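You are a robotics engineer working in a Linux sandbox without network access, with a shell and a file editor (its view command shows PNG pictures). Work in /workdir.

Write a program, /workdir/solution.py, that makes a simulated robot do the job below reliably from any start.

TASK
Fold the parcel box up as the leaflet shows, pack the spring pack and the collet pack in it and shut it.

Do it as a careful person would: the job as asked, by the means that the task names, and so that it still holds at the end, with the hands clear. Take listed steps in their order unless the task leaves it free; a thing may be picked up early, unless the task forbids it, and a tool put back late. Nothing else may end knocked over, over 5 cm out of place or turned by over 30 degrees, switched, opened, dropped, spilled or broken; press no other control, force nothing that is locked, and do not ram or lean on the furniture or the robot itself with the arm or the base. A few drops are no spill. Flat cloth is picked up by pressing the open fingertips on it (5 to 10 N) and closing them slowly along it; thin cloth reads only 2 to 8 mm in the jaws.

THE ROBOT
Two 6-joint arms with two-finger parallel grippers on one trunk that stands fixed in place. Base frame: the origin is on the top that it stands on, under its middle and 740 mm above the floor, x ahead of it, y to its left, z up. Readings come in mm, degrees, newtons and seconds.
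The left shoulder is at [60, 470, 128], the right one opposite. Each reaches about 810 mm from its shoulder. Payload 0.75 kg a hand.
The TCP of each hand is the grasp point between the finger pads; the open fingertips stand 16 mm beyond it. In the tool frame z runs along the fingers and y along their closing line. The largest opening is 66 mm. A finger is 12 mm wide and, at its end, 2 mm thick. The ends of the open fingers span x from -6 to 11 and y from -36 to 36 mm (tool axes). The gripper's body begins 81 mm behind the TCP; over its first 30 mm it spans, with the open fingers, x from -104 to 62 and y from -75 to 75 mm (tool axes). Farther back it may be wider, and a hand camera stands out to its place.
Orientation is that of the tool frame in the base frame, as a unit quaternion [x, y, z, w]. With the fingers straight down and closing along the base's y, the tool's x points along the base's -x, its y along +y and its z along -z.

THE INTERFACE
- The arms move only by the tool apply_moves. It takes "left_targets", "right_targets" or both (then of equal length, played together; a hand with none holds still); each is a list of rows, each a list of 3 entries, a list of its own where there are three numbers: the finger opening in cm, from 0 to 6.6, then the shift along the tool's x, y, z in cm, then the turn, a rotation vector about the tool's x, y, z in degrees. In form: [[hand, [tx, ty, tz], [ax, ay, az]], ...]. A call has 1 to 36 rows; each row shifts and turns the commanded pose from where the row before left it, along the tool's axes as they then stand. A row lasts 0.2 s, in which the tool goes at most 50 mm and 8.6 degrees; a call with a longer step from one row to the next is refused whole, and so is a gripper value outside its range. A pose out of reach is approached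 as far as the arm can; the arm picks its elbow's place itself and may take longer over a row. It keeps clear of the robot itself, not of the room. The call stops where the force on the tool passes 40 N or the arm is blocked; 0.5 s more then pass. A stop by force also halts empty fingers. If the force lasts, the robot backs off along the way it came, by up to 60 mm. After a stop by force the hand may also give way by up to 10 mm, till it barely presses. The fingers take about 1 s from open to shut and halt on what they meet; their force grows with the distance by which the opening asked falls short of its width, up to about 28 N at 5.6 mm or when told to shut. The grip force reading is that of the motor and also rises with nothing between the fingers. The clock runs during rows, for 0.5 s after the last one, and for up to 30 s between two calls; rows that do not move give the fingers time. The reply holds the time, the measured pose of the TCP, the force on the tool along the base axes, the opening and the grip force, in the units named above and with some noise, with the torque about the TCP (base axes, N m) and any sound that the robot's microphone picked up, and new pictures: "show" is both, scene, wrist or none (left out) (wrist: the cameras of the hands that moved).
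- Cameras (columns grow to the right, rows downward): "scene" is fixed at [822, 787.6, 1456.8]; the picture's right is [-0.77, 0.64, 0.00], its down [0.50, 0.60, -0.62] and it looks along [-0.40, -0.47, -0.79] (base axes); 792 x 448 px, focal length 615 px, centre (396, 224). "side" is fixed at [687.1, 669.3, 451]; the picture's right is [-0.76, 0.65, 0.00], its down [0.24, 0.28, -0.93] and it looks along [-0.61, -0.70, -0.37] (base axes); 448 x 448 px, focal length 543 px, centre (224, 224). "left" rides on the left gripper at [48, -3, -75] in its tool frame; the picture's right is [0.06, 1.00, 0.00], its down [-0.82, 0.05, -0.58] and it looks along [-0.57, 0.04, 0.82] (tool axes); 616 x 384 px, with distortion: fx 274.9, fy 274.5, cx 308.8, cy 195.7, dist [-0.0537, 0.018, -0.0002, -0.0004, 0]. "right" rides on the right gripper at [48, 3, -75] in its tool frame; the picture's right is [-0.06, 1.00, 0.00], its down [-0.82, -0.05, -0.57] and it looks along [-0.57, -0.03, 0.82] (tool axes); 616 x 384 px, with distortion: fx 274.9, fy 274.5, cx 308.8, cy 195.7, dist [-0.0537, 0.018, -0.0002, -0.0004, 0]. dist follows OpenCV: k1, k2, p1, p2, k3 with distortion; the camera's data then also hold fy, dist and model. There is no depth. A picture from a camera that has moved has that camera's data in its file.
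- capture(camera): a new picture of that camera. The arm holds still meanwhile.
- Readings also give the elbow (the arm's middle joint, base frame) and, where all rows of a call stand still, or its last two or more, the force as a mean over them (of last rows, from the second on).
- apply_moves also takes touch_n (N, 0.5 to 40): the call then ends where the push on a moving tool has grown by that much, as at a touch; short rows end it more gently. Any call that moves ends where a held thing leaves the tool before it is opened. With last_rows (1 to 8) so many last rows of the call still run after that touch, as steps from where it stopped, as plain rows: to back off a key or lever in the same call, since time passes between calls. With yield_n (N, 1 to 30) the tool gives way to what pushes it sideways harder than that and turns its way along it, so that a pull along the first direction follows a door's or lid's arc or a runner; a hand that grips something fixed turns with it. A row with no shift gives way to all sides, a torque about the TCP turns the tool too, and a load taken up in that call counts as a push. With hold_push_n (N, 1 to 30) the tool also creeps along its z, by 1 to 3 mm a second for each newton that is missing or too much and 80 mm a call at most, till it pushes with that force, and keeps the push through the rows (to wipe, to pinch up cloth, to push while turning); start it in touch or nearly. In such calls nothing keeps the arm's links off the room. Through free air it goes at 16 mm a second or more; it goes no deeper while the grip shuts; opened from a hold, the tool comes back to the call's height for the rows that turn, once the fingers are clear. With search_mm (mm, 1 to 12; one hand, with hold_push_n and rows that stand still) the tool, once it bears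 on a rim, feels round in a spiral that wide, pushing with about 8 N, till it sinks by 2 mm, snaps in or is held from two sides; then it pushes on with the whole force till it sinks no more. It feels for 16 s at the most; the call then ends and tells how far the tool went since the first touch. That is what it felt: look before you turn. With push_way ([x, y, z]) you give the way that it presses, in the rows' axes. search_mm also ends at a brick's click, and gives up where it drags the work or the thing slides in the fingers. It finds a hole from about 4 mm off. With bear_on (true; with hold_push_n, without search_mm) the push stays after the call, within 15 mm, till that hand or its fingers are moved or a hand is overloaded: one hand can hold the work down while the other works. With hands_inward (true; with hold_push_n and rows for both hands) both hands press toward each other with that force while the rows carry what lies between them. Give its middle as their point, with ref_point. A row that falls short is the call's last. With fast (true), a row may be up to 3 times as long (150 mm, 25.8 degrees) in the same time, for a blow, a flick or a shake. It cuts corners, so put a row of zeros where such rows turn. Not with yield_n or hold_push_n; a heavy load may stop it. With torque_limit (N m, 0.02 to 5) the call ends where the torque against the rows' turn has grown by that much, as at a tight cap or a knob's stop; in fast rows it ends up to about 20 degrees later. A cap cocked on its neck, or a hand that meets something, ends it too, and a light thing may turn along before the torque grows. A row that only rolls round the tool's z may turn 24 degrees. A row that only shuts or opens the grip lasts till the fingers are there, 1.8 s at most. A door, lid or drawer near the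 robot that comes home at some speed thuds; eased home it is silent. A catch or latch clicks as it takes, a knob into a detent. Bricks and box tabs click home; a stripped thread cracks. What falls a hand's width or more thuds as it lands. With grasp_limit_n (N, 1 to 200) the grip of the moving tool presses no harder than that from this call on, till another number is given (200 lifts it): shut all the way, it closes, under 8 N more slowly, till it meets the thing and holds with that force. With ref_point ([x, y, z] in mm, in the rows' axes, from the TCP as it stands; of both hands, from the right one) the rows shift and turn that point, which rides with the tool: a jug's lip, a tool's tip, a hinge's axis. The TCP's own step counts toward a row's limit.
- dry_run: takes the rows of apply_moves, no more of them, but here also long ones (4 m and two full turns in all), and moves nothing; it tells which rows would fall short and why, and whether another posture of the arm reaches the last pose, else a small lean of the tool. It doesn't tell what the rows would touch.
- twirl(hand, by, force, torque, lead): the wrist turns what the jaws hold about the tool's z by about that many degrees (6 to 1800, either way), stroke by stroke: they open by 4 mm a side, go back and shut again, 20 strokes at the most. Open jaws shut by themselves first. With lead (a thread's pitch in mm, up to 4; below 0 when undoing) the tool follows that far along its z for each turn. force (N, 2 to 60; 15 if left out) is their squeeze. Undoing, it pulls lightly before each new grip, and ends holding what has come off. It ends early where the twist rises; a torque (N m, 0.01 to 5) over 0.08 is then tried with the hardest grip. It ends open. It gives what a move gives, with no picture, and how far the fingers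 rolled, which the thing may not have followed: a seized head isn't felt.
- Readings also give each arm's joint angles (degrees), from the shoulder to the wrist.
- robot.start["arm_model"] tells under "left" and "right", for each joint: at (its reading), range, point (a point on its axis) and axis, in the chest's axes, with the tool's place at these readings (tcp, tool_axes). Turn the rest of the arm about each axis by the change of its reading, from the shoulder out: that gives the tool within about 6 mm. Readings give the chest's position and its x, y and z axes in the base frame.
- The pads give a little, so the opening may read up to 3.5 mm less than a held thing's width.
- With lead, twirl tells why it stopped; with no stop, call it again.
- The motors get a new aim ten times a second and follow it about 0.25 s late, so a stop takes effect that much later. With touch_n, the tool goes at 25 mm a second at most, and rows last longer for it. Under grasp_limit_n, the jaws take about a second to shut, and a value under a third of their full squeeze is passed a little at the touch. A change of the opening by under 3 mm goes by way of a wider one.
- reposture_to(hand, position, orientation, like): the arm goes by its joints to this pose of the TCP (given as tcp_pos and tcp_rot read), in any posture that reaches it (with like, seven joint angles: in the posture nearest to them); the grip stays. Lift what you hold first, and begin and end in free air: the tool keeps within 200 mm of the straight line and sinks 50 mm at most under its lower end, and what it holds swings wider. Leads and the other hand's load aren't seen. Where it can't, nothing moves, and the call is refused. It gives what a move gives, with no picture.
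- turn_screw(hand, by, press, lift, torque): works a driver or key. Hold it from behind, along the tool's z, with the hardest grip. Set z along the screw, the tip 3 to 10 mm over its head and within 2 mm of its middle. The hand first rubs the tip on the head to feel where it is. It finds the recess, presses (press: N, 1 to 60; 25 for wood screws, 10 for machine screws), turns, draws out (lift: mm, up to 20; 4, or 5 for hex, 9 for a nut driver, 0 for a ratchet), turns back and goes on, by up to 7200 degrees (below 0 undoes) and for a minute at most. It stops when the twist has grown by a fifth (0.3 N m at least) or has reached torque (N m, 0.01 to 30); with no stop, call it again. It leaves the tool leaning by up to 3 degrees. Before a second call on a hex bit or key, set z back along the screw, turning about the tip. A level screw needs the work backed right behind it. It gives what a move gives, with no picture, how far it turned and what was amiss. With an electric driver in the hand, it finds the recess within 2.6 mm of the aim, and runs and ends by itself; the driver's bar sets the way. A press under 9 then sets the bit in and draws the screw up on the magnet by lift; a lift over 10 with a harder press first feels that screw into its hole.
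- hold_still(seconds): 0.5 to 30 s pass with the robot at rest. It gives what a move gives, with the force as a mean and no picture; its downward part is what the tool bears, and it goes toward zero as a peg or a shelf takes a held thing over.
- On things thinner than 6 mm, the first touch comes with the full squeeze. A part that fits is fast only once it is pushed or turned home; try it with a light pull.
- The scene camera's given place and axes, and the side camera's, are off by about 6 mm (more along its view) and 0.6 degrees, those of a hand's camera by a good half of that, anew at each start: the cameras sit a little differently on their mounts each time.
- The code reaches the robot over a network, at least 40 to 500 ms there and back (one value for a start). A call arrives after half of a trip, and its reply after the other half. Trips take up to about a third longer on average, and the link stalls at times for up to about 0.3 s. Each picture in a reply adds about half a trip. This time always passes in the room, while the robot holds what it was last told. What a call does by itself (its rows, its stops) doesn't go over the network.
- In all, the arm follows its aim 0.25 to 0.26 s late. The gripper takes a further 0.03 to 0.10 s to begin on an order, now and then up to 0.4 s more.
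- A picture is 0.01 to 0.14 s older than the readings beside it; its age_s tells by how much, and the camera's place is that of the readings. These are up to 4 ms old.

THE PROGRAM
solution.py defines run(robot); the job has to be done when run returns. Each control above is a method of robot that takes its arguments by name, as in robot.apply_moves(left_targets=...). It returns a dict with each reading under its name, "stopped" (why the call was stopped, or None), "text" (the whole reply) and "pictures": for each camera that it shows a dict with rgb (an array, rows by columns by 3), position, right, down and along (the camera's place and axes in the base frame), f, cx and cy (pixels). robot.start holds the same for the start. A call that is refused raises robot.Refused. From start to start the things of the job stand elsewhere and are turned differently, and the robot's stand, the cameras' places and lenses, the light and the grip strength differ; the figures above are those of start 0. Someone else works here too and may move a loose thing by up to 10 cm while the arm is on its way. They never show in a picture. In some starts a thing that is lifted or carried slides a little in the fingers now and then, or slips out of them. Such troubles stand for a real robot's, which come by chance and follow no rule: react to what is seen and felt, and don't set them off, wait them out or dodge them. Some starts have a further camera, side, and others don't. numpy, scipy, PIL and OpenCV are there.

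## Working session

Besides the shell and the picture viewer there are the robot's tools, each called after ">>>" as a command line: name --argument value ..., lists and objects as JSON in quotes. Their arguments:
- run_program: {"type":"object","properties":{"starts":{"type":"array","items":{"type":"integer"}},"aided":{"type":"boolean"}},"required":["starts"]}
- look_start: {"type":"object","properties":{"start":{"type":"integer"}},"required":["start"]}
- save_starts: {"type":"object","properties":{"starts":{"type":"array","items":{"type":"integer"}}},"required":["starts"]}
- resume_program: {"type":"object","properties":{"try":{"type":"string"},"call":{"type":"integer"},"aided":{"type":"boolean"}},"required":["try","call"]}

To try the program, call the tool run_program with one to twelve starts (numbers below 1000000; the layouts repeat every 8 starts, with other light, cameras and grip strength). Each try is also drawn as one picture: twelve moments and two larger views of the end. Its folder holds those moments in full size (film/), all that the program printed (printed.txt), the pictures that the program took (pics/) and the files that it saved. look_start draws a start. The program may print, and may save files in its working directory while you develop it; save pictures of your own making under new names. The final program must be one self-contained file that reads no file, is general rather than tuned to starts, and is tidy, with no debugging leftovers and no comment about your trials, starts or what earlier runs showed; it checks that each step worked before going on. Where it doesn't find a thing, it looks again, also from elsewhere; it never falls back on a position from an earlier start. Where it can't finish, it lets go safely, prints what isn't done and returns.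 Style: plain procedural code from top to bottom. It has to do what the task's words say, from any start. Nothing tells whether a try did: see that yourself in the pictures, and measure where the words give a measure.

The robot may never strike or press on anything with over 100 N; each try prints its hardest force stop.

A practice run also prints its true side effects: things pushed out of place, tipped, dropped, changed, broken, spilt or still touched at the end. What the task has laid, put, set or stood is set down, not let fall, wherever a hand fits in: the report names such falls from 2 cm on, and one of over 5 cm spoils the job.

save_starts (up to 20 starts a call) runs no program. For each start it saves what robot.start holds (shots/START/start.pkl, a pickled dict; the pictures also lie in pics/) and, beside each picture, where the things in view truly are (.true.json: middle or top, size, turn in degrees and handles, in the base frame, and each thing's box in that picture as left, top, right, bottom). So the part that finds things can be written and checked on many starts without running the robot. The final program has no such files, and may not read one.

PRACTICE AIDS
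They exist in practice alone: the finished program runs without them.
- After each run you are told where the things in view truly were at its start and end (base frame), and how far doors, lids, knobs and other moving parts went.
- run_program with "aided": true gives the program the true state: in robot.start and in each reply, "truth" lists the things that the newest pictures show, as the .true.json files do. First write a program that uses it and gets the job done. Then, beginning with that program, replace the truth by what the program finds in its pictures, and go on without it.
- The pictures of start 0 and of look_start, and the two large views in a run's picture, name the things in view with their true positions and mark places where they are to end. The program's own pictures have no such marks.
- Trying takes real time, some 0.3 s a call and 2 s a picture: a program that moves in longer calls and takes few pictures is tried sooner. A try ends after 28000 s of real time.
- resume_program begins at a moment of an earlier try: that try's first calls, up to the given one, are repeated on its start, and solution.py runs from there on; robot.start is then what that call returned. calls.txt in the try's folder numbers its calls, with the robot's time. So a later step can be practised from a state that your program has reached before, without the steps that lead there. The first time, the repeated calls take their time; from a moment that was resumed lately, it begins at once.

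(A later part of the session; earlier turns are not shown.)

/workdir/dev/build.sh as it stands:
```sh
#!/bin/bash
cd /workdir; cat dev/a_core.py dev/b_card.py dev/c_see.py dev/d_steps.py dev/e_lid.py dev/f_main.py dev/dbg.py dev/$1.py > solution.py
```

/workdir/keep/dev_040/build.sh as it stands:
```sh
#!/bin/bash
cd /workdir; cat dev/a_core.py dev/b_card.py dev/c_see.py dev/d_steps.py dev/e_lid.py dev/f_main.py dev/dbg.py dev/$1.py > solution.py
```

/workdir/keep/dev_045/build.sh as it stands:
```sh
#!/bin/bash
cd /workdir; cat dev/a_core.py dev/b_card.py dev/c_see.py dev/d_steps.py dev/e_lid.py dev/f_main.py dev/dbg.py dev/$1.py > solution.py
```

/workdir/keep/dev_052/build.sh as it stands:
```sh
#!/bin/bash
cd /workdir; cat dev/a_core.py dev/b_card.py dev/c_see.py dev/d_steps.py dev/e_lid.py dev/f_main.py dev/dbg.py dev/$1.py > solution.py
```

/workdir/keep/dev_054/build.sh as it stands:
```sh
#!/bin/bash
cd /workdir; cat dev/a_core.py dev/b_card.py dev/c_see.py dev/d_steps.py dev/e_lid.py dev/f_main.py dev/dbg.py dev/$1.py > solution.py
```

>>> run_program --starts '[42,43,44,46]' --aided true

```text
start 42: the program ran to its end; ended at 900 s after 350 calls; force stops 0; side effects: none; picture: runs/054_start42/film.png
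truly, at the start (base frame, mm): parcel box middle [190.0, -6.0, 2.0], turned 177.0 degrees; spring pack middle [42.0, 240.0, 9.0], turned -176.0 degrees; parcel box inside top [190.0, -8.0, 3.0], turned 177.0 degrees; collet pack middle [198.0, 307.0, 9.0], turned -153.0 degrees; parcel box left side middle [308.0, -13.0, 2.0], turned to 0.0 degrees (shut 90.0, open 0.0); parcel box left front ear middle [315.0, 110.0, 2.0], turned to -0.0 degrees (shut 90.0, open 0.0); parcel box front wall middle [197.0, 117.0, 2.0], turned to -0.0 degrees (shut 90.0, open 0.0); parcel box left back ear middle [301.0, -135.0, 2.0], turned to 0.0 degrees (shut 90.0, open 0.0); parcel box wall top middle [199.0, 147.0, 2.0], turned to -0.0 degrees (shut 90.0, open 0.0); parcel box back wall middle [183.0, -129.0, 2.0], turned to -0.0 degrees (shut 90.0, open 0.0); parcel box inner wall middle [201.0, 176.0, 2.0], turned to -0.0 degrees (shut 90.0, open 0.0); parcel box right side middle [72.0, 1.0, 2.0], turned to 0.0 degrees (shut 90.0, open 0.0); parcel box right front ear middle [79.0, 123.0, 2.0], turned to -0.0 degrees (shut 90.0, open 0.0); parcel box right back ear middle [65.0, -121.0, 2.0], turned to 0.0 degrees (shut 90.0, open 0.0); parcel box left lid wing middle [284.0, -257.0, 2.0], turned to 0.0 degrees (shut 90.0, open 0.0); parcel box lid middle [176.0, -247.0, 2.0], turned to 0.0 degrees (shut 90.0, open 0.0)
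truly, at the end (base frame, mm): parcel box middle [229.0, 73.0, 2.0], turned -172.0 degrees; spring pack middle [234.0, 39.0, 12.0], turned -173.0 degrees; parcel box inside top [229.0, 71.0, 3.0], turned -172.0 degrees; collet pack middle [225.0, 106.0, 12.0], turned -173.0 degrees; parcel box wall top middle [216.0, 166.0, 55.0], turned to 86.6 degrees (shut 90.0, open 0.0); parcel box front wall middle [216.0, 169.0, 28.0], turned to 89.5 degrees (shut 90.0, open 0.0); parcel box back wall middle [242.0, -23.0, 28.0], turned to 90.5 degrees (shut 90.0, open 0.0); parcel box inner wall middle [217.0, 162.0, 29.0], turned to 92.6 degrees (shut 90.0, open 0.0); parcel box left front ear middle [278.0, 174.0, 28.0], turned to 89.6 degrees (shut 90.0, open 0.0); parcel box lid flap middle [217.0, 159.0, 28.0], turned to 89.4 degrees (shut 90.0, open 0.0); parcel box left back ear middle [303.0, -11.0, 28.0], turned to 90.0 degrees (shut 90.0, open 0.0); parcel box right front ear middle [154.0, 157.0, 28.0], turned to 89.6 degrees (shut 90.0, open 0.0); parcel box right back ear middle [179.0, -28.0, 28.0], turned to 90.0 degrees (shut 90.0, open 0.0); parcel box lid middle [229.0, 68.0, 52.0], turned to 90.9 degrees (shut 90.0, open 0.0); parcel box left lid wing middle [316.0, 83.0, 31.0], turned to 88.0 degrees (shut 90.0, open 0.0); parcel box left side middle [320.0, 85.0, 28.0], turned to 89.4 degrees (shut 90.0, open 0.0)
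truly, parts that move: parcel box left side turns from 90 (shut) to 0 (open) degrees: 0 at the start, 0 to 91.5 on the way, 89.4 at the end; parcel box left front ear turns from 90 (shut) to 0 (open) degrees: -0 at the start, -1.2 to 139.3 on the way, 89.6 at the end; parcel box front wall turns from 90 (shut) to 0 (open) degrees: -0 at the start, -0.6 to 95.9 on the way, 89.5 at the end; parcel box left back ear turns from 90 (shut) to 0 (open) degrees: 0 at the start, -1.2 to 139.2 on the way, 90 at the end; parcel box wall top turns from 90 (shut) to 0 (open) degrees: -0 at the start, -0.4 to 97.3 on the way, 86.6 at the end; parcel box back wall turns from 90 (shut) to 0 (open) degrees: -0 at the start, -0.9 to 90.5 on the way, 90.5 at the end; parcel box inner wall turns from 90 (shut) to 0 (open) degrees: -0 at the start, -0 to 97.8 on the way, 92.6 at the end; parcel box right side turns from 90 (shut) to 0 (open) degrees: 0 at the start, 0 to 91.5 on the way, 89.4 at the end
ASTRAY right (np.float64(6.723625915320252), np.float64(0.9434444654777067))
STOP stopped in row 8 (left hand): the held thing left the tool; the commanded pose is now the measured one []
STOP stopped in row 5 (left hand): the held thing left the tool; the commanded pose is now the measured one []
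STOP stopped in row 3 (left hand): the held thing left the tool; the commanded pose is now the measured one []
STOP stopped in row 2 (left hand): the held thing left the tool; the commanded pose is now the measured one []
STOP stopped in row 2 (left hand): the held thing left the tool; the commanded pose is now the measured one []
STOP stopped in row 2 (left hand): the held thing left the tool; the commanded pose is now the measured one []
DONE

start 43: the program ran to its end; ended at 889 s after 350 calls; force stops 0; side effects: none; picture: runs/054_start43/film.png
truly, at the start (base frame, mm): parcel box middle [211.0, -2.0, 2.0], turned 173.0 degrees; spring pack middle [67.0, 313.0, 9.0], turned -155.0 degrees; parcel box inside top [210.0, -4.0, 3.0], turned 173.0 degrees; collet pack middle [200.0, 322.0, 9.0], turned -144.0 degrees; parcel box left side middle [328.0, -17.0, 2.0], turned to 0.0 degrees (shut 90.0, open 0.0); parcel box left front ear middle [343.0, 105.0, 2.0], turned to -0.0 degrees (shut 90.0, open 0.0); parcel box left back ear middle [312.0, -138.0, 2.0], turned to 0.0 degrees (shut 90.0, open 0.0); parcel box front wall middle [226.0, 120.0, 2.0], turned to -0.0 degrees (shut 90.0, open 0.0); parcel box back wall middle [195.0, -124.0, 2.0], turned to -0.0 degrees (shut 90.0, open 0.0); parcel box wall top middle [230.0, 150.0, 2.0], turned to -0.0 degrees (shut 90.0, open 0.0); parcel box inner wall middle [234.0, 179.0, 2.0], turned to -0.0 degrees (shut 90.0, open 0.0); parcel box right side middle [93.0, 13.0, 2.0], turned to 0.0 degrees (shut 90.0, open 0.0); parcel box right front ear middle [109.0, 134.0, 2.0], turned to -0.0 degrees (shut 90.0, open 0.0); parcel box right back ear middle [78.0, -109.0, 2.0], turned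 to 0.0 degrees (shut 90.0, open 0.0); parcel box left lid wing middle [287.0, -258.0, 2.0], turned to 0.0 degrees (shut 90.0, open 0.0); parcel box lid middle [180.0, -241.0, 2.0], turned to 0.0 degrees (shut 90.0, open 0.0)
truly, at the end (base frame, mm): parcel box middle [239.0, 79.0, 2.0], turned -175.0 degrees; spring pack middle [241.0, 45.0, 12.0], turned -175.0 degrees; parcel box inside top [239.0, 77.0, 3.0], turned -175.0 degrees; collet pack middle [236.0, 112.0, 12.0], turned -174.0 degrees; parcel box wall top middle [230.0, 172.0, 55.0], turned to 84.7 degrees (shut 90.0, open 0.0); parcel box front wall middle [230.0, 175.0, 28.0], turned to 89.5 degrees (shut 90.0, open 0.0); parcel box inner wall middle [231.0, 168.0, 29.0], turned to 94.5 degrees (shut 90.0, open 0.0); parcel box back wall middle [247.0, -17.0, 28.0], turned to 90.4 degrees (shut 90.0, open 0.0); parcel box lid flap middle [231.0, 165.0, 28.0], turned to 89.5 degrees (shut 90.0, open 0.0); parcel box left front ear middle [292.0, 177.0, 28.0], turned to 89.6 degrees (shut 90.0, open 0.0); parcel box left back ear middle [309.0, -9.0, 28.0], turned to 90.0 degrees (shut 90.0, open 0.0); parcel box right front ear middle [168.0, 166.0, 28.0], turned to 89.6 degrees (shut 90.0, open 0.0); parcel box right back ear middle [185.0, -20.0, 28.0], turned to 90.0 degrees (shut 90.0, open 0.0); parcel box lid middle [239.0, 74.0, 53.0], turned to 90.8 degrees (shut 90.0, open 0.0); parcel box left lid wing middle [326.0, 85.0, 32.0], turned to 88.0 degrees (shut 90.0, open 0.0); parcel box left side middle [330.0, 87.0, 28.0], turned to 89.3 degrees (shut 90.0, open 0.0)
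truly, parts that move: parcel box left side turns from 90 (shut) to 0 (open) degrees: 0 at the start, 0 to 91.5 on the way, 89.3 at the end; parcel box left front ear turns from 90 (shut) to 0 (open) degrees: -0 at the start, -1.3 to 140.3 on the way, 89.6 at the end; parcel box left back ear turns from 90 (shut) to 0 (open) degrees: 0 at the start, -1.4 to 139 on the way, 90 at the end; parcel box front wall turns from 90 (shut) to 0 (open) degrees: -0 at the start, -0.3 to 96.4 on the way, 89.5 at the end; parcel box back wall turns from 90 (shut) to 0 (open) degrees: -0 at the start, -0.4 to 90.5 on the way, 90.4 at the end; parcel box wall top turns from 90 (shut) to 0 (open) degrees: -0 at the start, -0.4 to 98.1 on the way, 84.7 at the end; parcel box inner wall turns from 90 (shut) to 0 (open) degrees: -0 at the start, -0 to 100.3 on the way, 94.5 at the end; parcel box right side turns from 90 (shut) to 0 (open) degrees: 0 at the start, 0 to 91.5 on the way, 89.3 at the end
STOP stopped in row 13 (left hand): the held thing left the tool; the commanded pose is now the measured one []
STOP stopped in row 5 (left hand): the held thing left the tool; the commanded pose is now the measured one []
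DONE

start 44: the program ran to its end; ended at 876 s after 358 calls; force stops 0; side effects: none; picture: runs/054_start44/film.png
truly, at the start (base frame, mm): parcel box middle [203.0, -36.0, 2.0], turned -164.0 degrees; spring pack middle [49.0, 296.0, 9.0], turned 148.0 degrees; parcel box inside top [203.0, -37.0, 3.0], turned -164.0 degrees; collet pack middle [267.0, 272.0, 9.0], turned 178.0 degrees; parcel box lid flap middle [302.0, -376.0, 2.0], turned to 0.0 degrees (shut 90.0, open 0.0); parcel box left lid wing middle [375.0, -241.0, 2.0], turned to 0.0 degrees (shut 90.0, open 0.0); parcel box lid middle [270.0, -267.0, 2.0], turned to -0.0 degrees (shut 90.0, open 0.0); parcel box right lid wing middle [168.0, -301.0, 2.0], turned to 0.0 degrees (shut 90.0, open 0.0); parcel box left front ear middle [282.0, 115.0, 2.0], turned to -0.0 degrees (shut 90.0, open 0.0); parcel box inner wall middle [152.0, 140.0, 2.0], turned to -0.0 degrees (shut 90.0, open 0.0); parcel box wall top middle [160.0, 111.0, 2.0], turned to -0.0 degrees (shut 90.0, open 0.0); parcel box left back ear middle [350.0, -120.0, 2.0], turned to 0.0 degrees (shut 90.0, open 0.0); parcel box back wall middle [237.0, -154.0, 2.0], turned to -0.0 degrees (shut 90.0, open 0.0); parcel box front wall middle [169.0, 83.0, 2.0], turned to -0.0 degrees (shut 90.0, open 0.0); parcel box right back ear middle [124.0, -186.0, 2.0], turned to 0.0 degrees (shut 90.0, open 0.0)
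truly, at the end (base frame, mm): parcel box middle [236.0, 75.0, 2.0], turned -176.0 degrees; spring pack middle [239.0, 40.0, 12.0], turned -175.0 degrees; parcel box inside top [236.0, 73.0, 3.0], turned -176.0 degrees; collet pack middle [236.0, 107.0, 12.0], turned -175.0 degrees; parcel box wall top middle [229.0, 168.0, 55.0], turned to 84.4 degrees (shut 90.0, open 0.0); parcel box front wall middle [229.0, 171.0, 28.0], turned to 89.5 degrees (shut 90.0, open 0.0); parcel box inner wall middle [229.0, 164.0, 29.0], turned to 94.8 degrees (shut 90.0, open 0.0); parcel box left front ear middle [291.0, 173.0, 28.0], turned to 89.6 degrees (shut 90.0, open 0.0); parcel box lid flap middle [229.0, 161.0, 26.0], turned to 88.6 degrees (shut 90.0, open 0.0); parcel box back wall middle [243.0, -21.0, 28.0], turned to 90.4 degrees (shut 90.0, open 0.0); parcel box left back ear middle [305.0, -13.0, 28.0], turned to 90.0 degrees (shut 90.0, open 0.0); parcel box right front ear middle [167.0, 163.0, 28.0], turned to 89.6 degrees (shut 90.0, open 0.0); parcel box right back ear middle [180.0, -23.0, 28.0], turned to 90.0 degrees (shut 90.0, open 0.0); parcel box lid middle [236.0, 70.0, 51.0], turned to 91.6 degrees (shut 90.0, open 0.0); parcel box left lid wing middle [323.0, 80.0, 30.0], turned to 88.0 degrees (shut 90.0, open 0.0); parcel box left side middle [327.0, 82.0, 28.0], turned to 89.4 degrees (shut 90.0, open 0.0)
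truly, parts that move: parcel box lid flap turns from 90 (shut) to 0 (open) degrees: 0 at the start, -9 to 133.2 on the way, 88.6 at the end; parcel box left lid wing turns from 90 (shut) to 0 (open) degrees: 0 at the start, 0 to 107.9 on the way, 88 at the end; parcel box lid turns from 90 (shut) to 0 (open) degrees: -0 at the start, -2 to 91.6 on the way, 91.6 at the end; parcel box right lid wing turns from 90 (shut) to 0 (open) degrees: 0 at the start, 0 to 114.3 on the way, 88 at the end; parcel box left front ear turns from 90 (shut) to 0 (open) degrees: -0 at the start, -1.1 to 140.1 on the way, 89.6 at the end; parcel box inner wall turns from 90 (shut) to 0 (open) degrees: -0 at the start, -3.4 to 100.2 on the way, 94.8 at the end; parcel box wall top turns from 90 (shut) to 0 (open) degrees: -0 at the start, -0.5 to 98 on the way, 84.4 at the end; parcel box left back ear turns from 90 (shut) to 0 (open) degrees: 0 at the start, -1.2 to 139 on the way, 90 at the end
STOP stopped in row 4 (left hand): the held thing left the tool; the commanded pose is now the measured one []
STOP stopped in row 4 (left hand): the held thing left the tool; the commanded pose is now the measured one []
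STOP stopped in row 4 (left hand): the held thing left the tool; the commanded pose is now the measured one []
DONE

start 46: the program ran to its end; ended at 927 s after 362 calls; force stops 0; side effects: none; picture: runs/054_start46/film.png
truly, at the start (base frame, mm): parcel box middle [201.0, 37.0, 2.0], turned -166.0 degrees; spring pack middle [-2.0, 275.0, 9.0], turned 139.0 degrees; parcel box inside top [202.0, 35.0, 3.0], turned -166.0 degrees; collet pack middle [223.0, 327.0, 9.0], turned 151.0 degrees; parcel box left side middle [316.0, 65.0, 2.0], turned to 0.0 degrees (shut 90.0, open 0.0); parcel box left back ear middle [345.0, -54.0, 2.0], turned to 0.0 degrees (shut 90.0, open 0.0); parcel box back wall middle [230.0, -83.0, 2.0], turned to -0.0 degrees (shut 90.0, open 0.0); parcel box left front ear middle [287.0, 184.0, 2.0], turned to -0.0 degrees (shut 90.0, open 0.0); parcel box left lid wing middle [364.0, -175.0, 2.0], turned to 0.0 degrees (shut 90.0, open 0.0); parcel box front wall middle [172.0, 157.0, 2.0], turned to -0.0 degrees (shut 90.0, open 0.0); parcel box lid middle [259.0, -197.0, 2.0], turned to 0.0 degrees (shut 90.0, open 0.0); parcel box right side middle [86.0, 9.0, 2.0], turned to 0.0 degrees (shut 90.0, open 0.0); parcel box right back ear middle [116.0, -110.0, 2.0], turned to 0.0 degrees (shut 90.0, open 0.0); parcel box wall top middle [165.0, 186.0, 2.0], turned to -0.0 degrees (shut 90.0, open 0.0); parcel box inner wall middle [158.0, 214.0, 2.0], turned to -0.0 degrees (shut 90.0, open 0.0); parcel box right lid wing middle [155.0, -226.0, 2.0], turned to 0.0 degrees (shut 90.0, open 0.0)
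truly, at the end (base frame, mm): parcel box middle [240.0, 79.0, 2.0], turned -174.0 degrees; spring pack middle [245.0, 46.0, 12.0], turned -174.0 degrees; parcel box inside top [240.0, 77.0, 3.0], turned -174.0 degrees; collet pack middle [237.0, 112.0, 12.0], turned -174.0 degrees; parcel box wall top middle [230.0, 172.0, 55.0], turned to 83.7 degrees (shut 90.0, open 0.0); parcel box front wall middle [230.0, 175.0, 28.0], turned to 89.5 degrees (shut 90.0, open 0.0); parcel box inner wall middle [231.0, 168.0, 29.0], turned to 95.7 degrees (shut 90.0, open 0.0); parcel box left front ear middle [292.0, 179.0, 28.0], turned to 89.6 degrees (shut 90.0, open 0.0); parcel box lid flap middle [231.0, 165.0, 27.0], turned to 88.9 degrees (shut 90.0, open 0.0); parcel box back wall middle [250.0, -17.0, 28.0], turned to 90.4 degrees (shut 90.0, open 0.0); parcel box left back ear middle [312.0, -7.0, 28.0], turned to 90.0 degrees (shut 90.0, open 0.0); parcel box right front ear middle [168.0, 165.0, 28.0], turned to 89.6 degrees (shut 90.0, open 0.0); parcel box right back ear middle [188.0, -20.0, 28.0], turned to 90.0 degrees (shut 90.0, open 0.0); parcel box lid middle [241.0, 75.0, 52.0], turned to 91.2 degrees (shut 90.0, open 0.0); parcel box left lid wing middle [328.0, 87.0, 31.0], turned to 88.0 degrees (shut 90.0, open 0.0); parcel box left side middle [331.0, 89.0, 28.0], turned to 89.4 degrees (shut 90.0, open 0.0)
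truly, parts that move: parcel box left side turns from 90 (shut) to 0 (open) degrees: 0 at the start, 0 to 91.5 on the way, 89.4 at the end; parcel box left back ear turns from 90 (shut) to 0 (open) degrees: 0 at the start, -0.9 to 139.4 on the way, 90 at the end; parcel box back wall turns from 90 (shut) to 0 (open) degrees: -0 at the start, -0.5 to 90.5 on the way, 90.4 at the end; parcel box left front ear turns from 90 (shut) to 0 (open) degrees: -0 at the start, -0.9 to 140 on the way, 89.6 at the end; parcel box left lid wing turns from 90 (shut) to 0 (open) degrees: 0 at the start, 0 to 108.8 on the way, 88 at the end; parcel box front wall turns from 90 (shut) to 0 (open) degrees: -0 at the start, -0.3 to 97.6 on the way, 89.5 at the end; parcel box lid turns from 90 (shut) to 0 (open) degrees: 0 at the start, -1.5 to 91.2 on the way, 91.2 at the end; parcel box right side turns from 90 (shut) to 0 (open) degrees: 0 at the start, 0 to 91.5 on the way, 89.4 at the end
STOP stopped in row 12 (left hand): the held thing left the tool; the commanded pose is now the measured one []
STOP stopped in row 5 (left hand): the held thing left the tool; the commanded pose is now the measured one []
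DONE
```

```bash
cd /workdir; cp -r dev keep/dev_054; for s in 42 43 44 46; do echo == $s; grep -E "look|Trouble|calib" runs/054_start$s/story.txt | cut -c1-210; done
```

```text
== 42
calibrated 7 [191.1  -4.8] [-0.4  0.2 -0.  -0.4  0.8  1.9] [-0.1 -0.5  0.1  1.4 -1.   2.6]
[10] t=45 look q0.64 [190.9  -5. ] err[-0.2 -0.2 -0. ] moved[ 0.  0. -0.] |
[21] t=63 look q0.69 [187.  -24.1] err[ 0.5  0.1 -0.1] moved[ 3.5  0.8 -1.2] |
[40] t=115 look q0.69 [186.9 -25.3] err[ 0.7 -0.1 -0.1] moved[-0.8 -1.1  0.1] s+:69 |
[51] t=134 look q0.61 [223.5 -31.9] err[ 0.9 -0.2 -0.1] moved[-2.4  0.4  0. ] |
[70] t=186 look q0.55 [224.9 -31.9] err[ 0.7 -0.6  0.1] moved[0.7 0.6 0.1] s-:67 |
[81] t=204 look q0.57 [214.9 -19.6] err[ 1.1 -0.3  0.2] moved[ 1.8  0.6 -0.9] |
[91] t=235 look q0.58 [214.9 -19.9] err[ 0.8 -0.5 -0.2] moved[-0.8  0.3  0.1] e-+:69/70 | e-+=70
[101] t=267 look q0.57 [214.7 -19.5] err[ 0.6 -0.1 -0.1] moved[-0.8  0.5  0.2] e++:70/71 | e++=71
[111] t=298 look q0.57 [215.1 -19.7] err[ 0.6 -0.4 -0.1] moved[-0.2  0.1  0.1] e--:70/70 | e--=70
[121] t=330 look q0.57 [215.4 -19.5] err[ 0.3 -0.2  0. ] moved[0.  0.4 0.1] e+-:68/70 | e+-=70
[142] t=390 look q0.56 [219.2 -19.8] err[ 0.3 -0.5 -0. ] moved[3.4 0.2 0.3] front:1/1 top:63/62 | e-+=73 top=62
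[153] t=408 look q0.57 [213.9 -20.7] err[ 0.4  0.  -0.2] moved[ 1.5 -0.7 -0.6] |
[163] t=438 look q0.57 [214.5 -21.1] err[ 1.  -0.4 -0.3] moved[-0.4 -0.   0.2] front:46/47 top:51/52 | e++=72 e-+=73 front=47 top=52
[209] t=529 look q0.56 [213.1 -22.7] err[0.2 0.3 0.1] moved[-1.6 -2.  -0.6] front:90/90 top:84/83 inner:95/96 s+:89 e++:89/90 s-:89 e-+:89/90 |
[216] t=551 look q0.52 [226.3  62.6] err[ 0.2 -0.1 -0.1] moved[ 0.  -3.3  0. ] | inner=95
[241] t=627 look q0.49 [232.7  62.5] err[0.  0.1 0.2] moved[ 6.4 -0.2  0.1] back:26/26 lid:-1/-1 flap:1/-1 e+-:82/82 e--:82/82 | back=26 e+-=82 e--=82 flap=-1 lid=-1
[248] t=647 look q0.48 [226.6  65. ] err[ 0.3 -0.4  0.2] moved[ 0.4 -0.6 -0.3] | top=86
[261] t=679 look q0.54 [226.7  65.4] err[ 0.4  0.  -0.1] moved[-0.3  0.4 -0.2] back:28/28 lid:-2/-1 w+:55/55 | w+=55
[274] t=713 look q0.53 [226.4  65.5] err[0.  0.5 0. ] moved[-0.4 -0.4  0.1] back:26/26 lid:1/0 w-:56/55 | w-=55
[287] t=749 look q0.54 [226.5  65.7] err[ 0.2 -0.1  0.1] moved[-0.   0.2 -0. ] back:25/24 lid:-1/-0 flap:61/61 | flap=61
[300] t=783 look q0.55 [226.6  65.4] err[ 0.3 -0.3  0. ] moved[-0.2  0.1 -0.1] |
[313] t=816 look q0.56 [226.6  65.4] err[ 0.2 -0.3  0.1] moved[-0.3  0.3 -0. ] |
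[334] t=869 look q0.47 [230.2  70.1] err[-0.1  0.4 -0.1] moved[3.7 4.3 8.2] back:90/90 lid:60/59 w+:87/87 w-:87/87 | w-=87
[347] t=900 look q0.60 [229.   74.7] err[-0.2  0.4 -0.1] moved[-0.4  4.4  0.1] lid:91/91 flap:89/89 |
== 43
calibrated 7 [202.5  -2.3] [-0.3  0.3  0.4  0.9  1.8  0.5] [-0.9 -0.3 -0.3  2.4  3.3 -2. ]
[10] t=44 look q0.55 [203.   -2.3] err[0.5 0.1 0. ] moved[ 0.  0. -0.] |
[21] t=62 look q0.59 [187.2 -24.9] err[0.7 0.1 0.2] moved[ 3.4  0.  -2.5] |
[40] t=112 look q0.66 [186.2 -24.3] err[ 0.8 -0.3 -0.2] moved[-1.8  0.9  0.4] s+:69 |
[51] t=130 look q0.56 [226.9 -32.5] err[ 0.5 -0.2 -0.1] moved[ 1.4 -0.4 -0.1] |
[70] t=180 look q0.52 [228.9 -33. ] err[ 1.1 -0.3  0.2] moved[ 0.9 -0.2 -0.2] s-:67 |
[81] t=198 look q0.54 [213.2 -20.8] err[ 0.8 -0.4  0. ] moved[ 0.5 -0.3 -0.7] |
[91] t=228 look q0.54 [213.5 -20.6] err[ 1.1 -0.3  0. ] moved[-0.8  0.4 -0. ] e-+:70/71 | e-+=71
[101] t=259 look q0.55 [213.  -20.4] err[ 0.6 -0.1  0.2] moved[-1.1  0.3 -0. ] e++:70/71 | e++=71
[111] t=290 look q0.54 [213.3 -20.6] err[ 0.9 -0.3  0.2] moved[-0.6  0.1 -0.2] e--:71/71 | e--=71
[121] t=321 look q0.54 [213.5 -20. ] err[0.8 0.  0. ] moved[-0.5  0.6  0.1] e+-:70/70 | e+-=70
[142] t=379 look q0.51 [214.7 -21.4] err[1.6 0.3 0.2] moved[-0.4 -1.7 -0. ] front:-0/0 top:64/62 | e-+=74 top=62
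[152] t=408 look q0.52 [213.9 -23.1] err[ 0.8 -1.1  0.2] moved[-1.6 -0.6 -0.2] front:45/47 top:50/50 | e++=73 e-+=74 front=47 top=50
[194] t=492 look q0.53 [212.6 -24.7] err[ 0.5 -0.   0. ] moved[-1.8 -1.6 -0.8] front:90/90 top:84/80 inner:95/99 s+:89 e++:89/90 s-:89 e-+:89/90 |
[201] t=513 look q0.51 [226.7  64. ] err[ 0.1  0.1 -0.1] moved[ 0.6 -2.  -0.7] |
[226] t=587 look q0.45 [237.  65.] err[ 0.4  0.1 -0.3] moved[9.9 1.1 0.1] back:24/24 lid:1/0 flap:-0/-0 e+-:82/82 e--:82/82 | back=24 e+-=82 e--=82 flap=-0 lid=0
[233] t=607 look q0.47 [227.5  64.9] err[-0.  -0.1 -0. ] moved[ 1.6 -1.  -0.1] |
[246] t=638 look q0.50 [227.4  65.9] err[0.5 0.3 0. ] moved[-0.6  0.8 -0.3] back:25/25 lid:1/0 w+:53/55 | w+=55
[259] t=671 look q0.50 [227.3  65.9] err[ 0.4 -0.1 -0.1] moved[-0.5  0.1 -0. ] back:22/23 lid:2/1 w-:56/55 | w-=55
[273] t=708 look q0.50 [227.6  66. ] err[ 0.3  0.  -0. ] moved[-0.1  0.1  0.1] back:24/23 lid:0/1 flap:61/60 | flap=60
[293] t=760 look q0.50 [227.4  66.1] err[ 0.2  0.1 -0.1] moved[-0.3 -0.   0. ] |
[313] t=808 look q0.52 [227.6  66.2] err[ 0.4  0.2 -0.1] moved[-0.2 -0.1  0.1] |
[334] t=860 look q0.53 [231.3  74.4] err[-0.2  0.4  0. ] moved[3.9 7.8 5.7] back:90/90 lid:60/60 w+:87/87 w-:87/87 | w-=87
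[347] t=889 look q0.65 [230.4  78.4] err[ 0.   0.1 -0. ] moved[-0.5  4.1 -0.3] lid:92/91 flap:89/90 |
== 44
calibrated 7 [201.5 -37.7] [-1.6  0.4 -0.8  3.5  3.2 -0.1] [ 1.5  0.4 -0.4 -3.  -0.9 -1.4]
[10] t=45 look q0.48 [201.6 -37.3] err[ 0.1  0.4 -0.1] moved[ 0.1 -0.1  0.1] |
[21] t=63 look q0.62 [183.4 -26.5] err[ 0.2 -0.2 -0.3] moved[ 0.2 -1.3  7.5] |
[32] t=80 look q0.64 [184.1 -27.2] err[-0.4  0.1  0.2] moved[ 1.5 -2.3  4.8] |
[43] t=97 look q0.70 [182.8 -25.1] err[ 0.3 -0.1 -0.1] moved[-0.5  0.   2.4] |
[62] t=147 look q0.70 [183.6 -26.1] err[ 0.1 -0.1  0.2] moved[ 0.7 -0.9 -0.5] s+:68 |
[73] t=165 look q0.57 [222.3 -32.4] err[ 0.4 -0.5 -0. ] moved[-3.1  0.1  1.5] |
[92] t=215 look q0.55 [224.  -32.9] err[ 0.4 -0.4 -0.1] moved[ 1.3 -0.2 -0.3] s-:67 |
[103] t=232 look q0.56 [212.9 -18.4] err[ 0.1 -0.8  0.1] moved[ 0.7  2.4 -0.3] |
[113] t=262 look q0.56 [213.9 -17.9] err[ 0.2 -0.2 -0.1] moved[ 0.9  0.8 -0.1] e-+:71/71 | e-+=71
[123] t=294 look q0.55 [214.2 -17.8] err[ 0.1 -0.5 -0.2] moved[0.1 0.6 0.1] e++:69/70 | e++=70
[133] t=324 look q0.58 [214.3 -17.6] err[ 0.3 -0.3 -0.2] moved[-0.1  0.5  0.2] e--:70/70 | e--=70
[143] t=355 look q0.57 [214.1 -17.5] err[ 0.   0.1 -0.1] moved[-0.3 -0.   0.2] e+-:68/71 | e+-=71
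[164] t=412 look q0.57 [215.7 -20.2] err[ 0.3  0.  -0.2] moved[ 1.3 -2.8 -0.2] front:1/1 top:62/61 | top=61
[174] t=441 look q0.55 [216.4 -20.9] err[ 1.  -0.6 -0.4] moved[-0.3 -0.   0.2] front:45/47 top:45/48 | e++=73 e-+=72 front=47 top=48
[217] t=526 look q0.56 [214.7 -20.9] err[-0.4 -0.3  0.1] moved[-1.3  0.3  0.1] front:90/90 top:84/80 inner:95/99 s+:89 e++:89/90 s-:89 e-+:89/90 |
[224] t=547 look q0.52 [226.5  63.3] err[-0.   0.1 -0. ] moved[ 0.5 -2.8  0. ] | inner=98
[249] t=620 look q0.49 [231.3  63.5] err[ 0.1  0.2 -0. ] moved[ 4.7 -0.  -0.3] back:26/26 lid:-1/-2 flap:0/-1 e+-:82/82 e--:82/82 | back=26 e+-=82 e--=82 flap=-1 lid=-2
[262] t=652 look q0.53 [231.   62.8] err[ 0.1  0.2 -0.1] moved[-0.5 -0.9  0. ] back:26/26 lid:-0/-2 w+:54/54 | w+=54
[275] t=684 look q0.54 [230.6  62.3] err[-0.3  0.4 -0.2] moved[-0.1 -0.9  0.1] back:24/25 lid:0/-1 w-:55/54 | w-=54
[288] t=719 look q0.55 [230.3  61.8] err[-0.5 -0.1 -0.1] moved[ 0.3 -0.4  0.2] back:26/25 lid:-2/-1 flap:61/61 | flap=61
[308] t=765 look q0.55 [230.7  62. ] err[-0.2  0.1 -0. ] moved[0.5 0.1 0.1] |
[321] t=795 look q0.59 [230.9  62.1] err[-0.   0.2 -0.1] moved[ 0.2 -0.1  0. ] |
[342] t=846 look q0.46 [235.1  68. ] err[ 0.   0.7 -0.2] moved[4.2 5.2 5.5] back:90/90 lid:60/60 w+:87/87 w-:87/87 | w+=87 w-=87
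[355] t=876 look q0.54 [233.   73.9] err[-0.4  0.6 -0.1] moved[-1.2  5.5 -0.1] lid:93/92 flap:89/89 |
== 46
calibrated 7 [195.8  33.9] [ 0.1  0.1 -0.3 -0.   2.  -2.3] [ 1.3 -0.5  0.8 -4.8  0.6 -2.7]
[10] t=48 look q0.64 [196.4  33.8] err[ 0.6 -0.2  0.1] moved[-0.1 -0.  -0. ] |
[21] t=68 look q0.68 [187.2 -23.6] err[-0.1 -0.1 -0. ] moved[4.3 1.6 4.9] |
[32] t=86 look q0.68 [186.1 -24.1] err[ 0.2 -0.   0.2] moved[2.9 0.9 3.8] |
[43] t=104 look q0.68 [185.5 -25.1] err[0.3 0.3 0.2] moved[ 2.3 -0.4  3.2] |
[54] t=122 look q0.68 [185.1 -25.3] err[0.5 0.2 0.1] moved[ 1.6 -0.4  2.9] |
[73] t=174 look q0.68 [185. -25.] err[ 0.  -0.2 -0.1] moved[-0.1  0.5  0.2] s+:68 |
[84] t=193 look q0.68 [219.9 -31.5] err[ 0.6 -0.1  0. ] moved[-5.7  0.5  2. ] |
[103] t=245 look q0.63 [221.5 -31.6] err[-0.1 -0.1 -0.2] moved[ 1.7 -0.   0.3] s-:67 |
[114] t=264 look q0.63 [214.2 -21.2] err[ 0.3 -0.4 -0.2] moved[ 1.9 -0.8  0.8] |
[124] t=295 look q0.63 [214.5 -21. ] err[-0.1 -0.2  0. ] moved[ 0.4  0.3 -0.1] e-+:70/70 | e-+=70
[134] t=327 look q0.62 [214.2 -21.2] err[-0.4 -0.4  0.1] moved[ 0.1  0.2 -0. ] e++:70/71 | e++=71
[144] t=359 look q0.63 [214.2 -21. ] err[-0.4 -0.2  0. ] moved[ 0.4  0.4 -0.1] e--:71/71 | e--=71
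[154] t=391 look q0.62 [214.4 -20.9] err[-0.2 -0.1  0.1] moved[ 0.4  0.2 -0. ] e+-:72/71 | e+-=71
[175] t=451 look q0.60 [215.9 -24.6] err[ 0.  -0.1 -0. ] moved[ 1.5 -3.6  0.2] front:1/1 top:62/61 | top=61
[185] t=481 look q0.61 [216.7 -25. ] err[ 1.  -0.6  0.1] moved[-0.3  0.1 -0.3] front:47/48 top:48/49 | e++=73 e-+=72 front=48 top=49
[227] t=570 look q0.57 [216.  -24.8] err[-0.6  0.   0.1] moved[-0.1  0.2 -0.1] front:90/90 top:84/80 inner:95/99 s+:89 e++:89/90 s-:89 e-+:89/90 |
[234] t=593 look q0.57 [225.3  65.1] err[-0.8 -0.1 -0. ] moved[ 0.1 -0.8  0.2] | inner=98
[259] t=669 look q0.50 [230.7  64.5] err[-0.1 -0.  -0.1] moved[ 5.4 -0.6 -0.3] back:26/26 lid:-0/-1 flap:-0/-0 e+-:82/82 e--:82/82 | back=26 e+-=82 e--=82 flap=-0 lid=-1
[272] t=704 look q0.53 [230.8  64.2] err[ 0.4  0.  -0.1] moved[-0.3 -0.3 -0.2] back:27/27 lid:-1/-1 w+:55/56 | w+=56
[285] t=737 look q0.54 [230.6  64.2] err[-0.5  0.   0. ] moved[ 0.3 -0.   0.1] back:24/25 lid:2/0 w-:57/55 | w-=55
[299] t=777 look q0.54 [231.1  63.8] err[-0.  -0.4  0.2] moved[ 0.5 -0.  -0. ] back:26/24 lid:-2/0 flap:61/60 | flap=60
[312] t=811 look q0.54 [230.9  63.8] err[-0.2 -0.4  0.2] moved[ 0.   0.4 -0.2] |
[325] t=842 look q0.55 [230.9  63.9] err[-0.2 -0.3  0.2] moved[ 0.2  0.4 -0.2] |
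[346] t=896 look q0.53 [235.2  71.9] err[-0.5  1.1  0.2] moved[4.9 7.  6.1] back:90/90 lid:59/59 w+:87/87 w-:87/87 | w+=87 w-=87
[359] t=927 look q0.65 [234.8  76. ] err[-0.3  0.2 -0.1] moved[0.4 3.9 0.1] lid:92/91 flap:89/89 |
```

View /workdir/runs/054_start44/film.png

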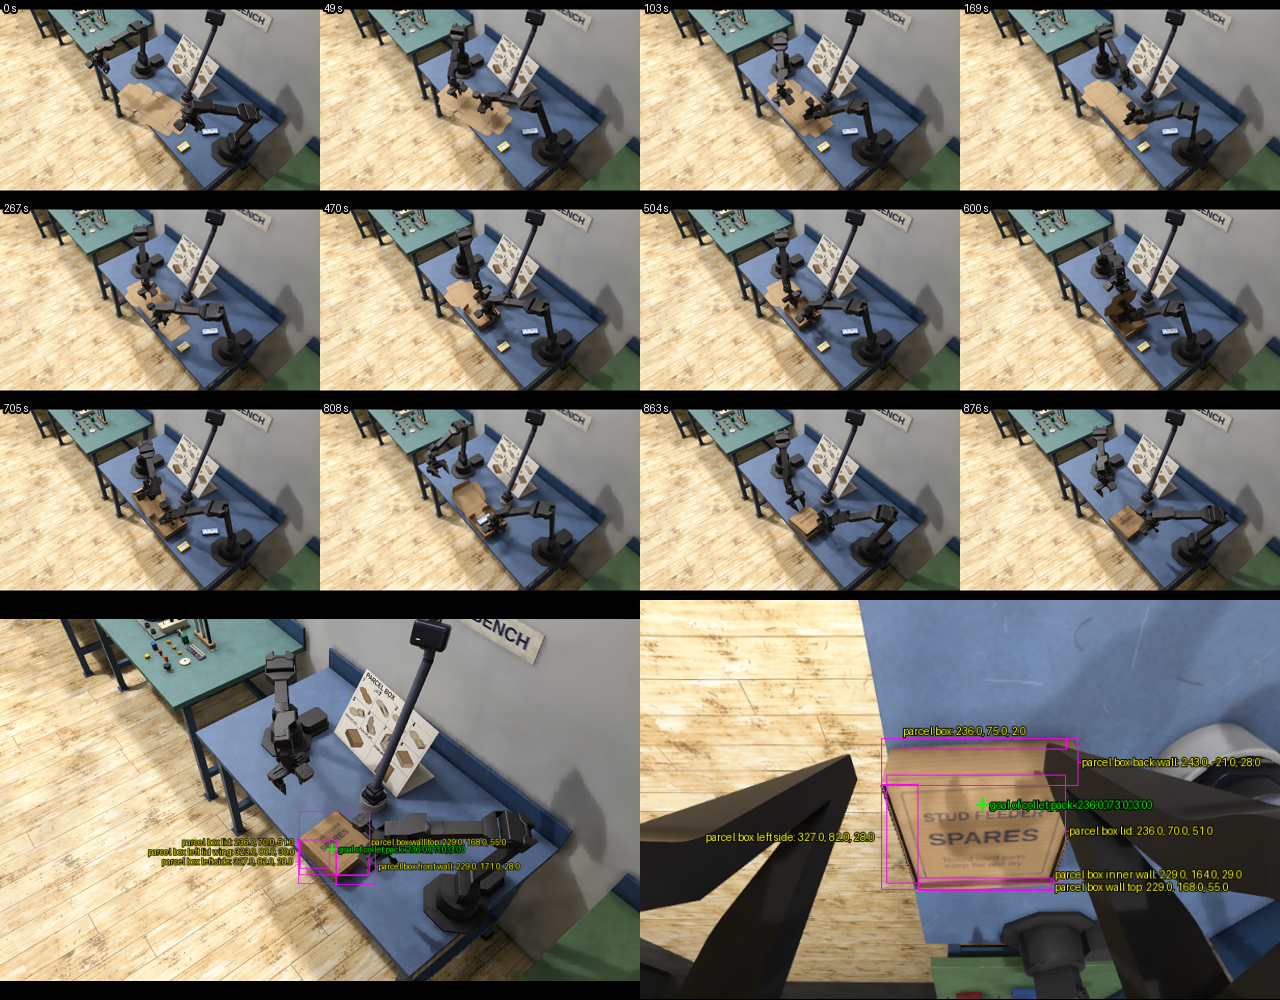

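```bash
cd /workdir; for s in 42 43 44 46; do echo == $s; grep -E "spring|collet|set |seat|rock" runs/054_start$s/story.txt | cut -c1-170; done; dev/build.sh exp10; echo "ONLY=[13,14]" >> solution.py
```

```text
== 42
   set 46.4 0.2 47.4
   seat 0.3 47.2
   set 46.4 0.5 48.8
   seat 0.4 47.6
  [203] rock10 [-1.4 -1.  -0.5]  front=90 inner=98 top=83 heard: click, click
-- 13 the spring pack 288
  [291] spring clear 0.91 [ 40.7 239.9   0. ] 5 (array([ 41.4, 240.3,   9. ]), -176.0, 0)
  [298] spring clear 0.77 [226.4  32.7   3. ] 0 (array([226.5,  32.4,  12. ]), 179.0, 0)
-- 14 the collet pack 302
  [304] collet clear 0.80 [197.  307.9   0. ] 28 (array([197. , 308.2,   9. ]), -153.0, 0)
  [311] collet clear 1.15 [226.8  98.4   3. ] 0 (array([226.2,  98.4,  12. ]), 179.0, 0)
== 43
   set 46.4 0.8 47.5
   seat 1.1 47.2
   set 46.4 1.8 48.7
   seat 1.4 47.6
  [188] rock10 [-1.8 -0.7 -0.8]  inner=100 top=80 heard: click, click
-- 13 the spring pack 274
  [277] spring clear 0.95 [ 58.8 311.5   0. ] 25 (array([ 58.9, 312.9,   9. ]), -155.0, 0)
  [284] spring clear 0.93 [ 75.2 247.8   0. ] 25 (array([ 74.8, 248.8,   9. ]), -156.0, 0)
  [291] spring clear 0.99 [226.1  33.    3. ] 0 (array([225.5,  32.6,  12. ]), 179.0, 0)
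-- 14 the collet pack 295
  [297] collet clear 0.91 [191.6 321.9   0. ] 35 (array([191.9, 321.7,   9. ]), -144.0, 0)
  [304] collet clear 1.06 [207.8 303.8   0. ] 35 (array([207.9, 303.7,   9. ]), -144.0, 0)
  [311] collet clear 1.44 [226.5  97.9   3. ] 0 (array([226.6,  97.6,  12. ]), -180.0, 0)
== 44
   set 46.4 0.6 47.9
   seat 0.3 47.3
   set 46.4 1.3 48.2
   seat 1.1 47.3
  [211] rock10 [-1.2  0.4  0.2]  inner=100 top=80 heard: click, click
-- 13 the spring pack 289
  [292] spring clear 0.82 [ 44.1 293.3   0. ] 148 (array([ 44. , 292.2,   9. ]), 148.0, 0)
  [299] spring clear 0.92 [ 53.5 247.4   0. ] 148 (array([ 54.5, 246.3,   9. ]), 148.0, 0)
  [306] spring clear 0.91 [230.1  28.8   3. ] 0 (array([230.9,  28.2,  12. ]), 180.0, 0)
-- 14 the collet pack 310
  [312] collet clear 1.04 [261.7 272.1   0. ] 178 (array([262.3, 270.6,   9. ]), 178.0, 0)
  [319] collet clear 1.45 [232.1  95.    3. ] 0 (array([233.2,  94.3,  12. ]), 180.0, 0)
== 46
   set 46.4 0.1 47.9
   seat -0.6 47.4
   set 46.4 -0.5 48.9
   seat -0.7 47.4
  [221] rock10 [-0.5  0.1  0. ]  front=90 inner=101 s+=89 top=80 heard: click, click
-- 13 the spring pack 300
  [303] spring clear 0.72 [ -7.3 273.3   0. ] 138 (array([ -6.9, 272.2,   9. ]), 139.0, 0)
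  [310] spring clear 0.96 [231.  32.   3.] 0 (array([231.7,  30.8,  12. ]), -180.0, 0)
-- 14 the collet pack 314
  [316] collet clear 0.81 [218.5 324.8   0. ] 150 (array([218.2, 323.8,   9. ]), 151.0, 0)
  [323] collet clear 1.24 [232.2  96.8   3. ] 0 (array([231.8,  96.8,  12. ]), -180.0, 0)
```

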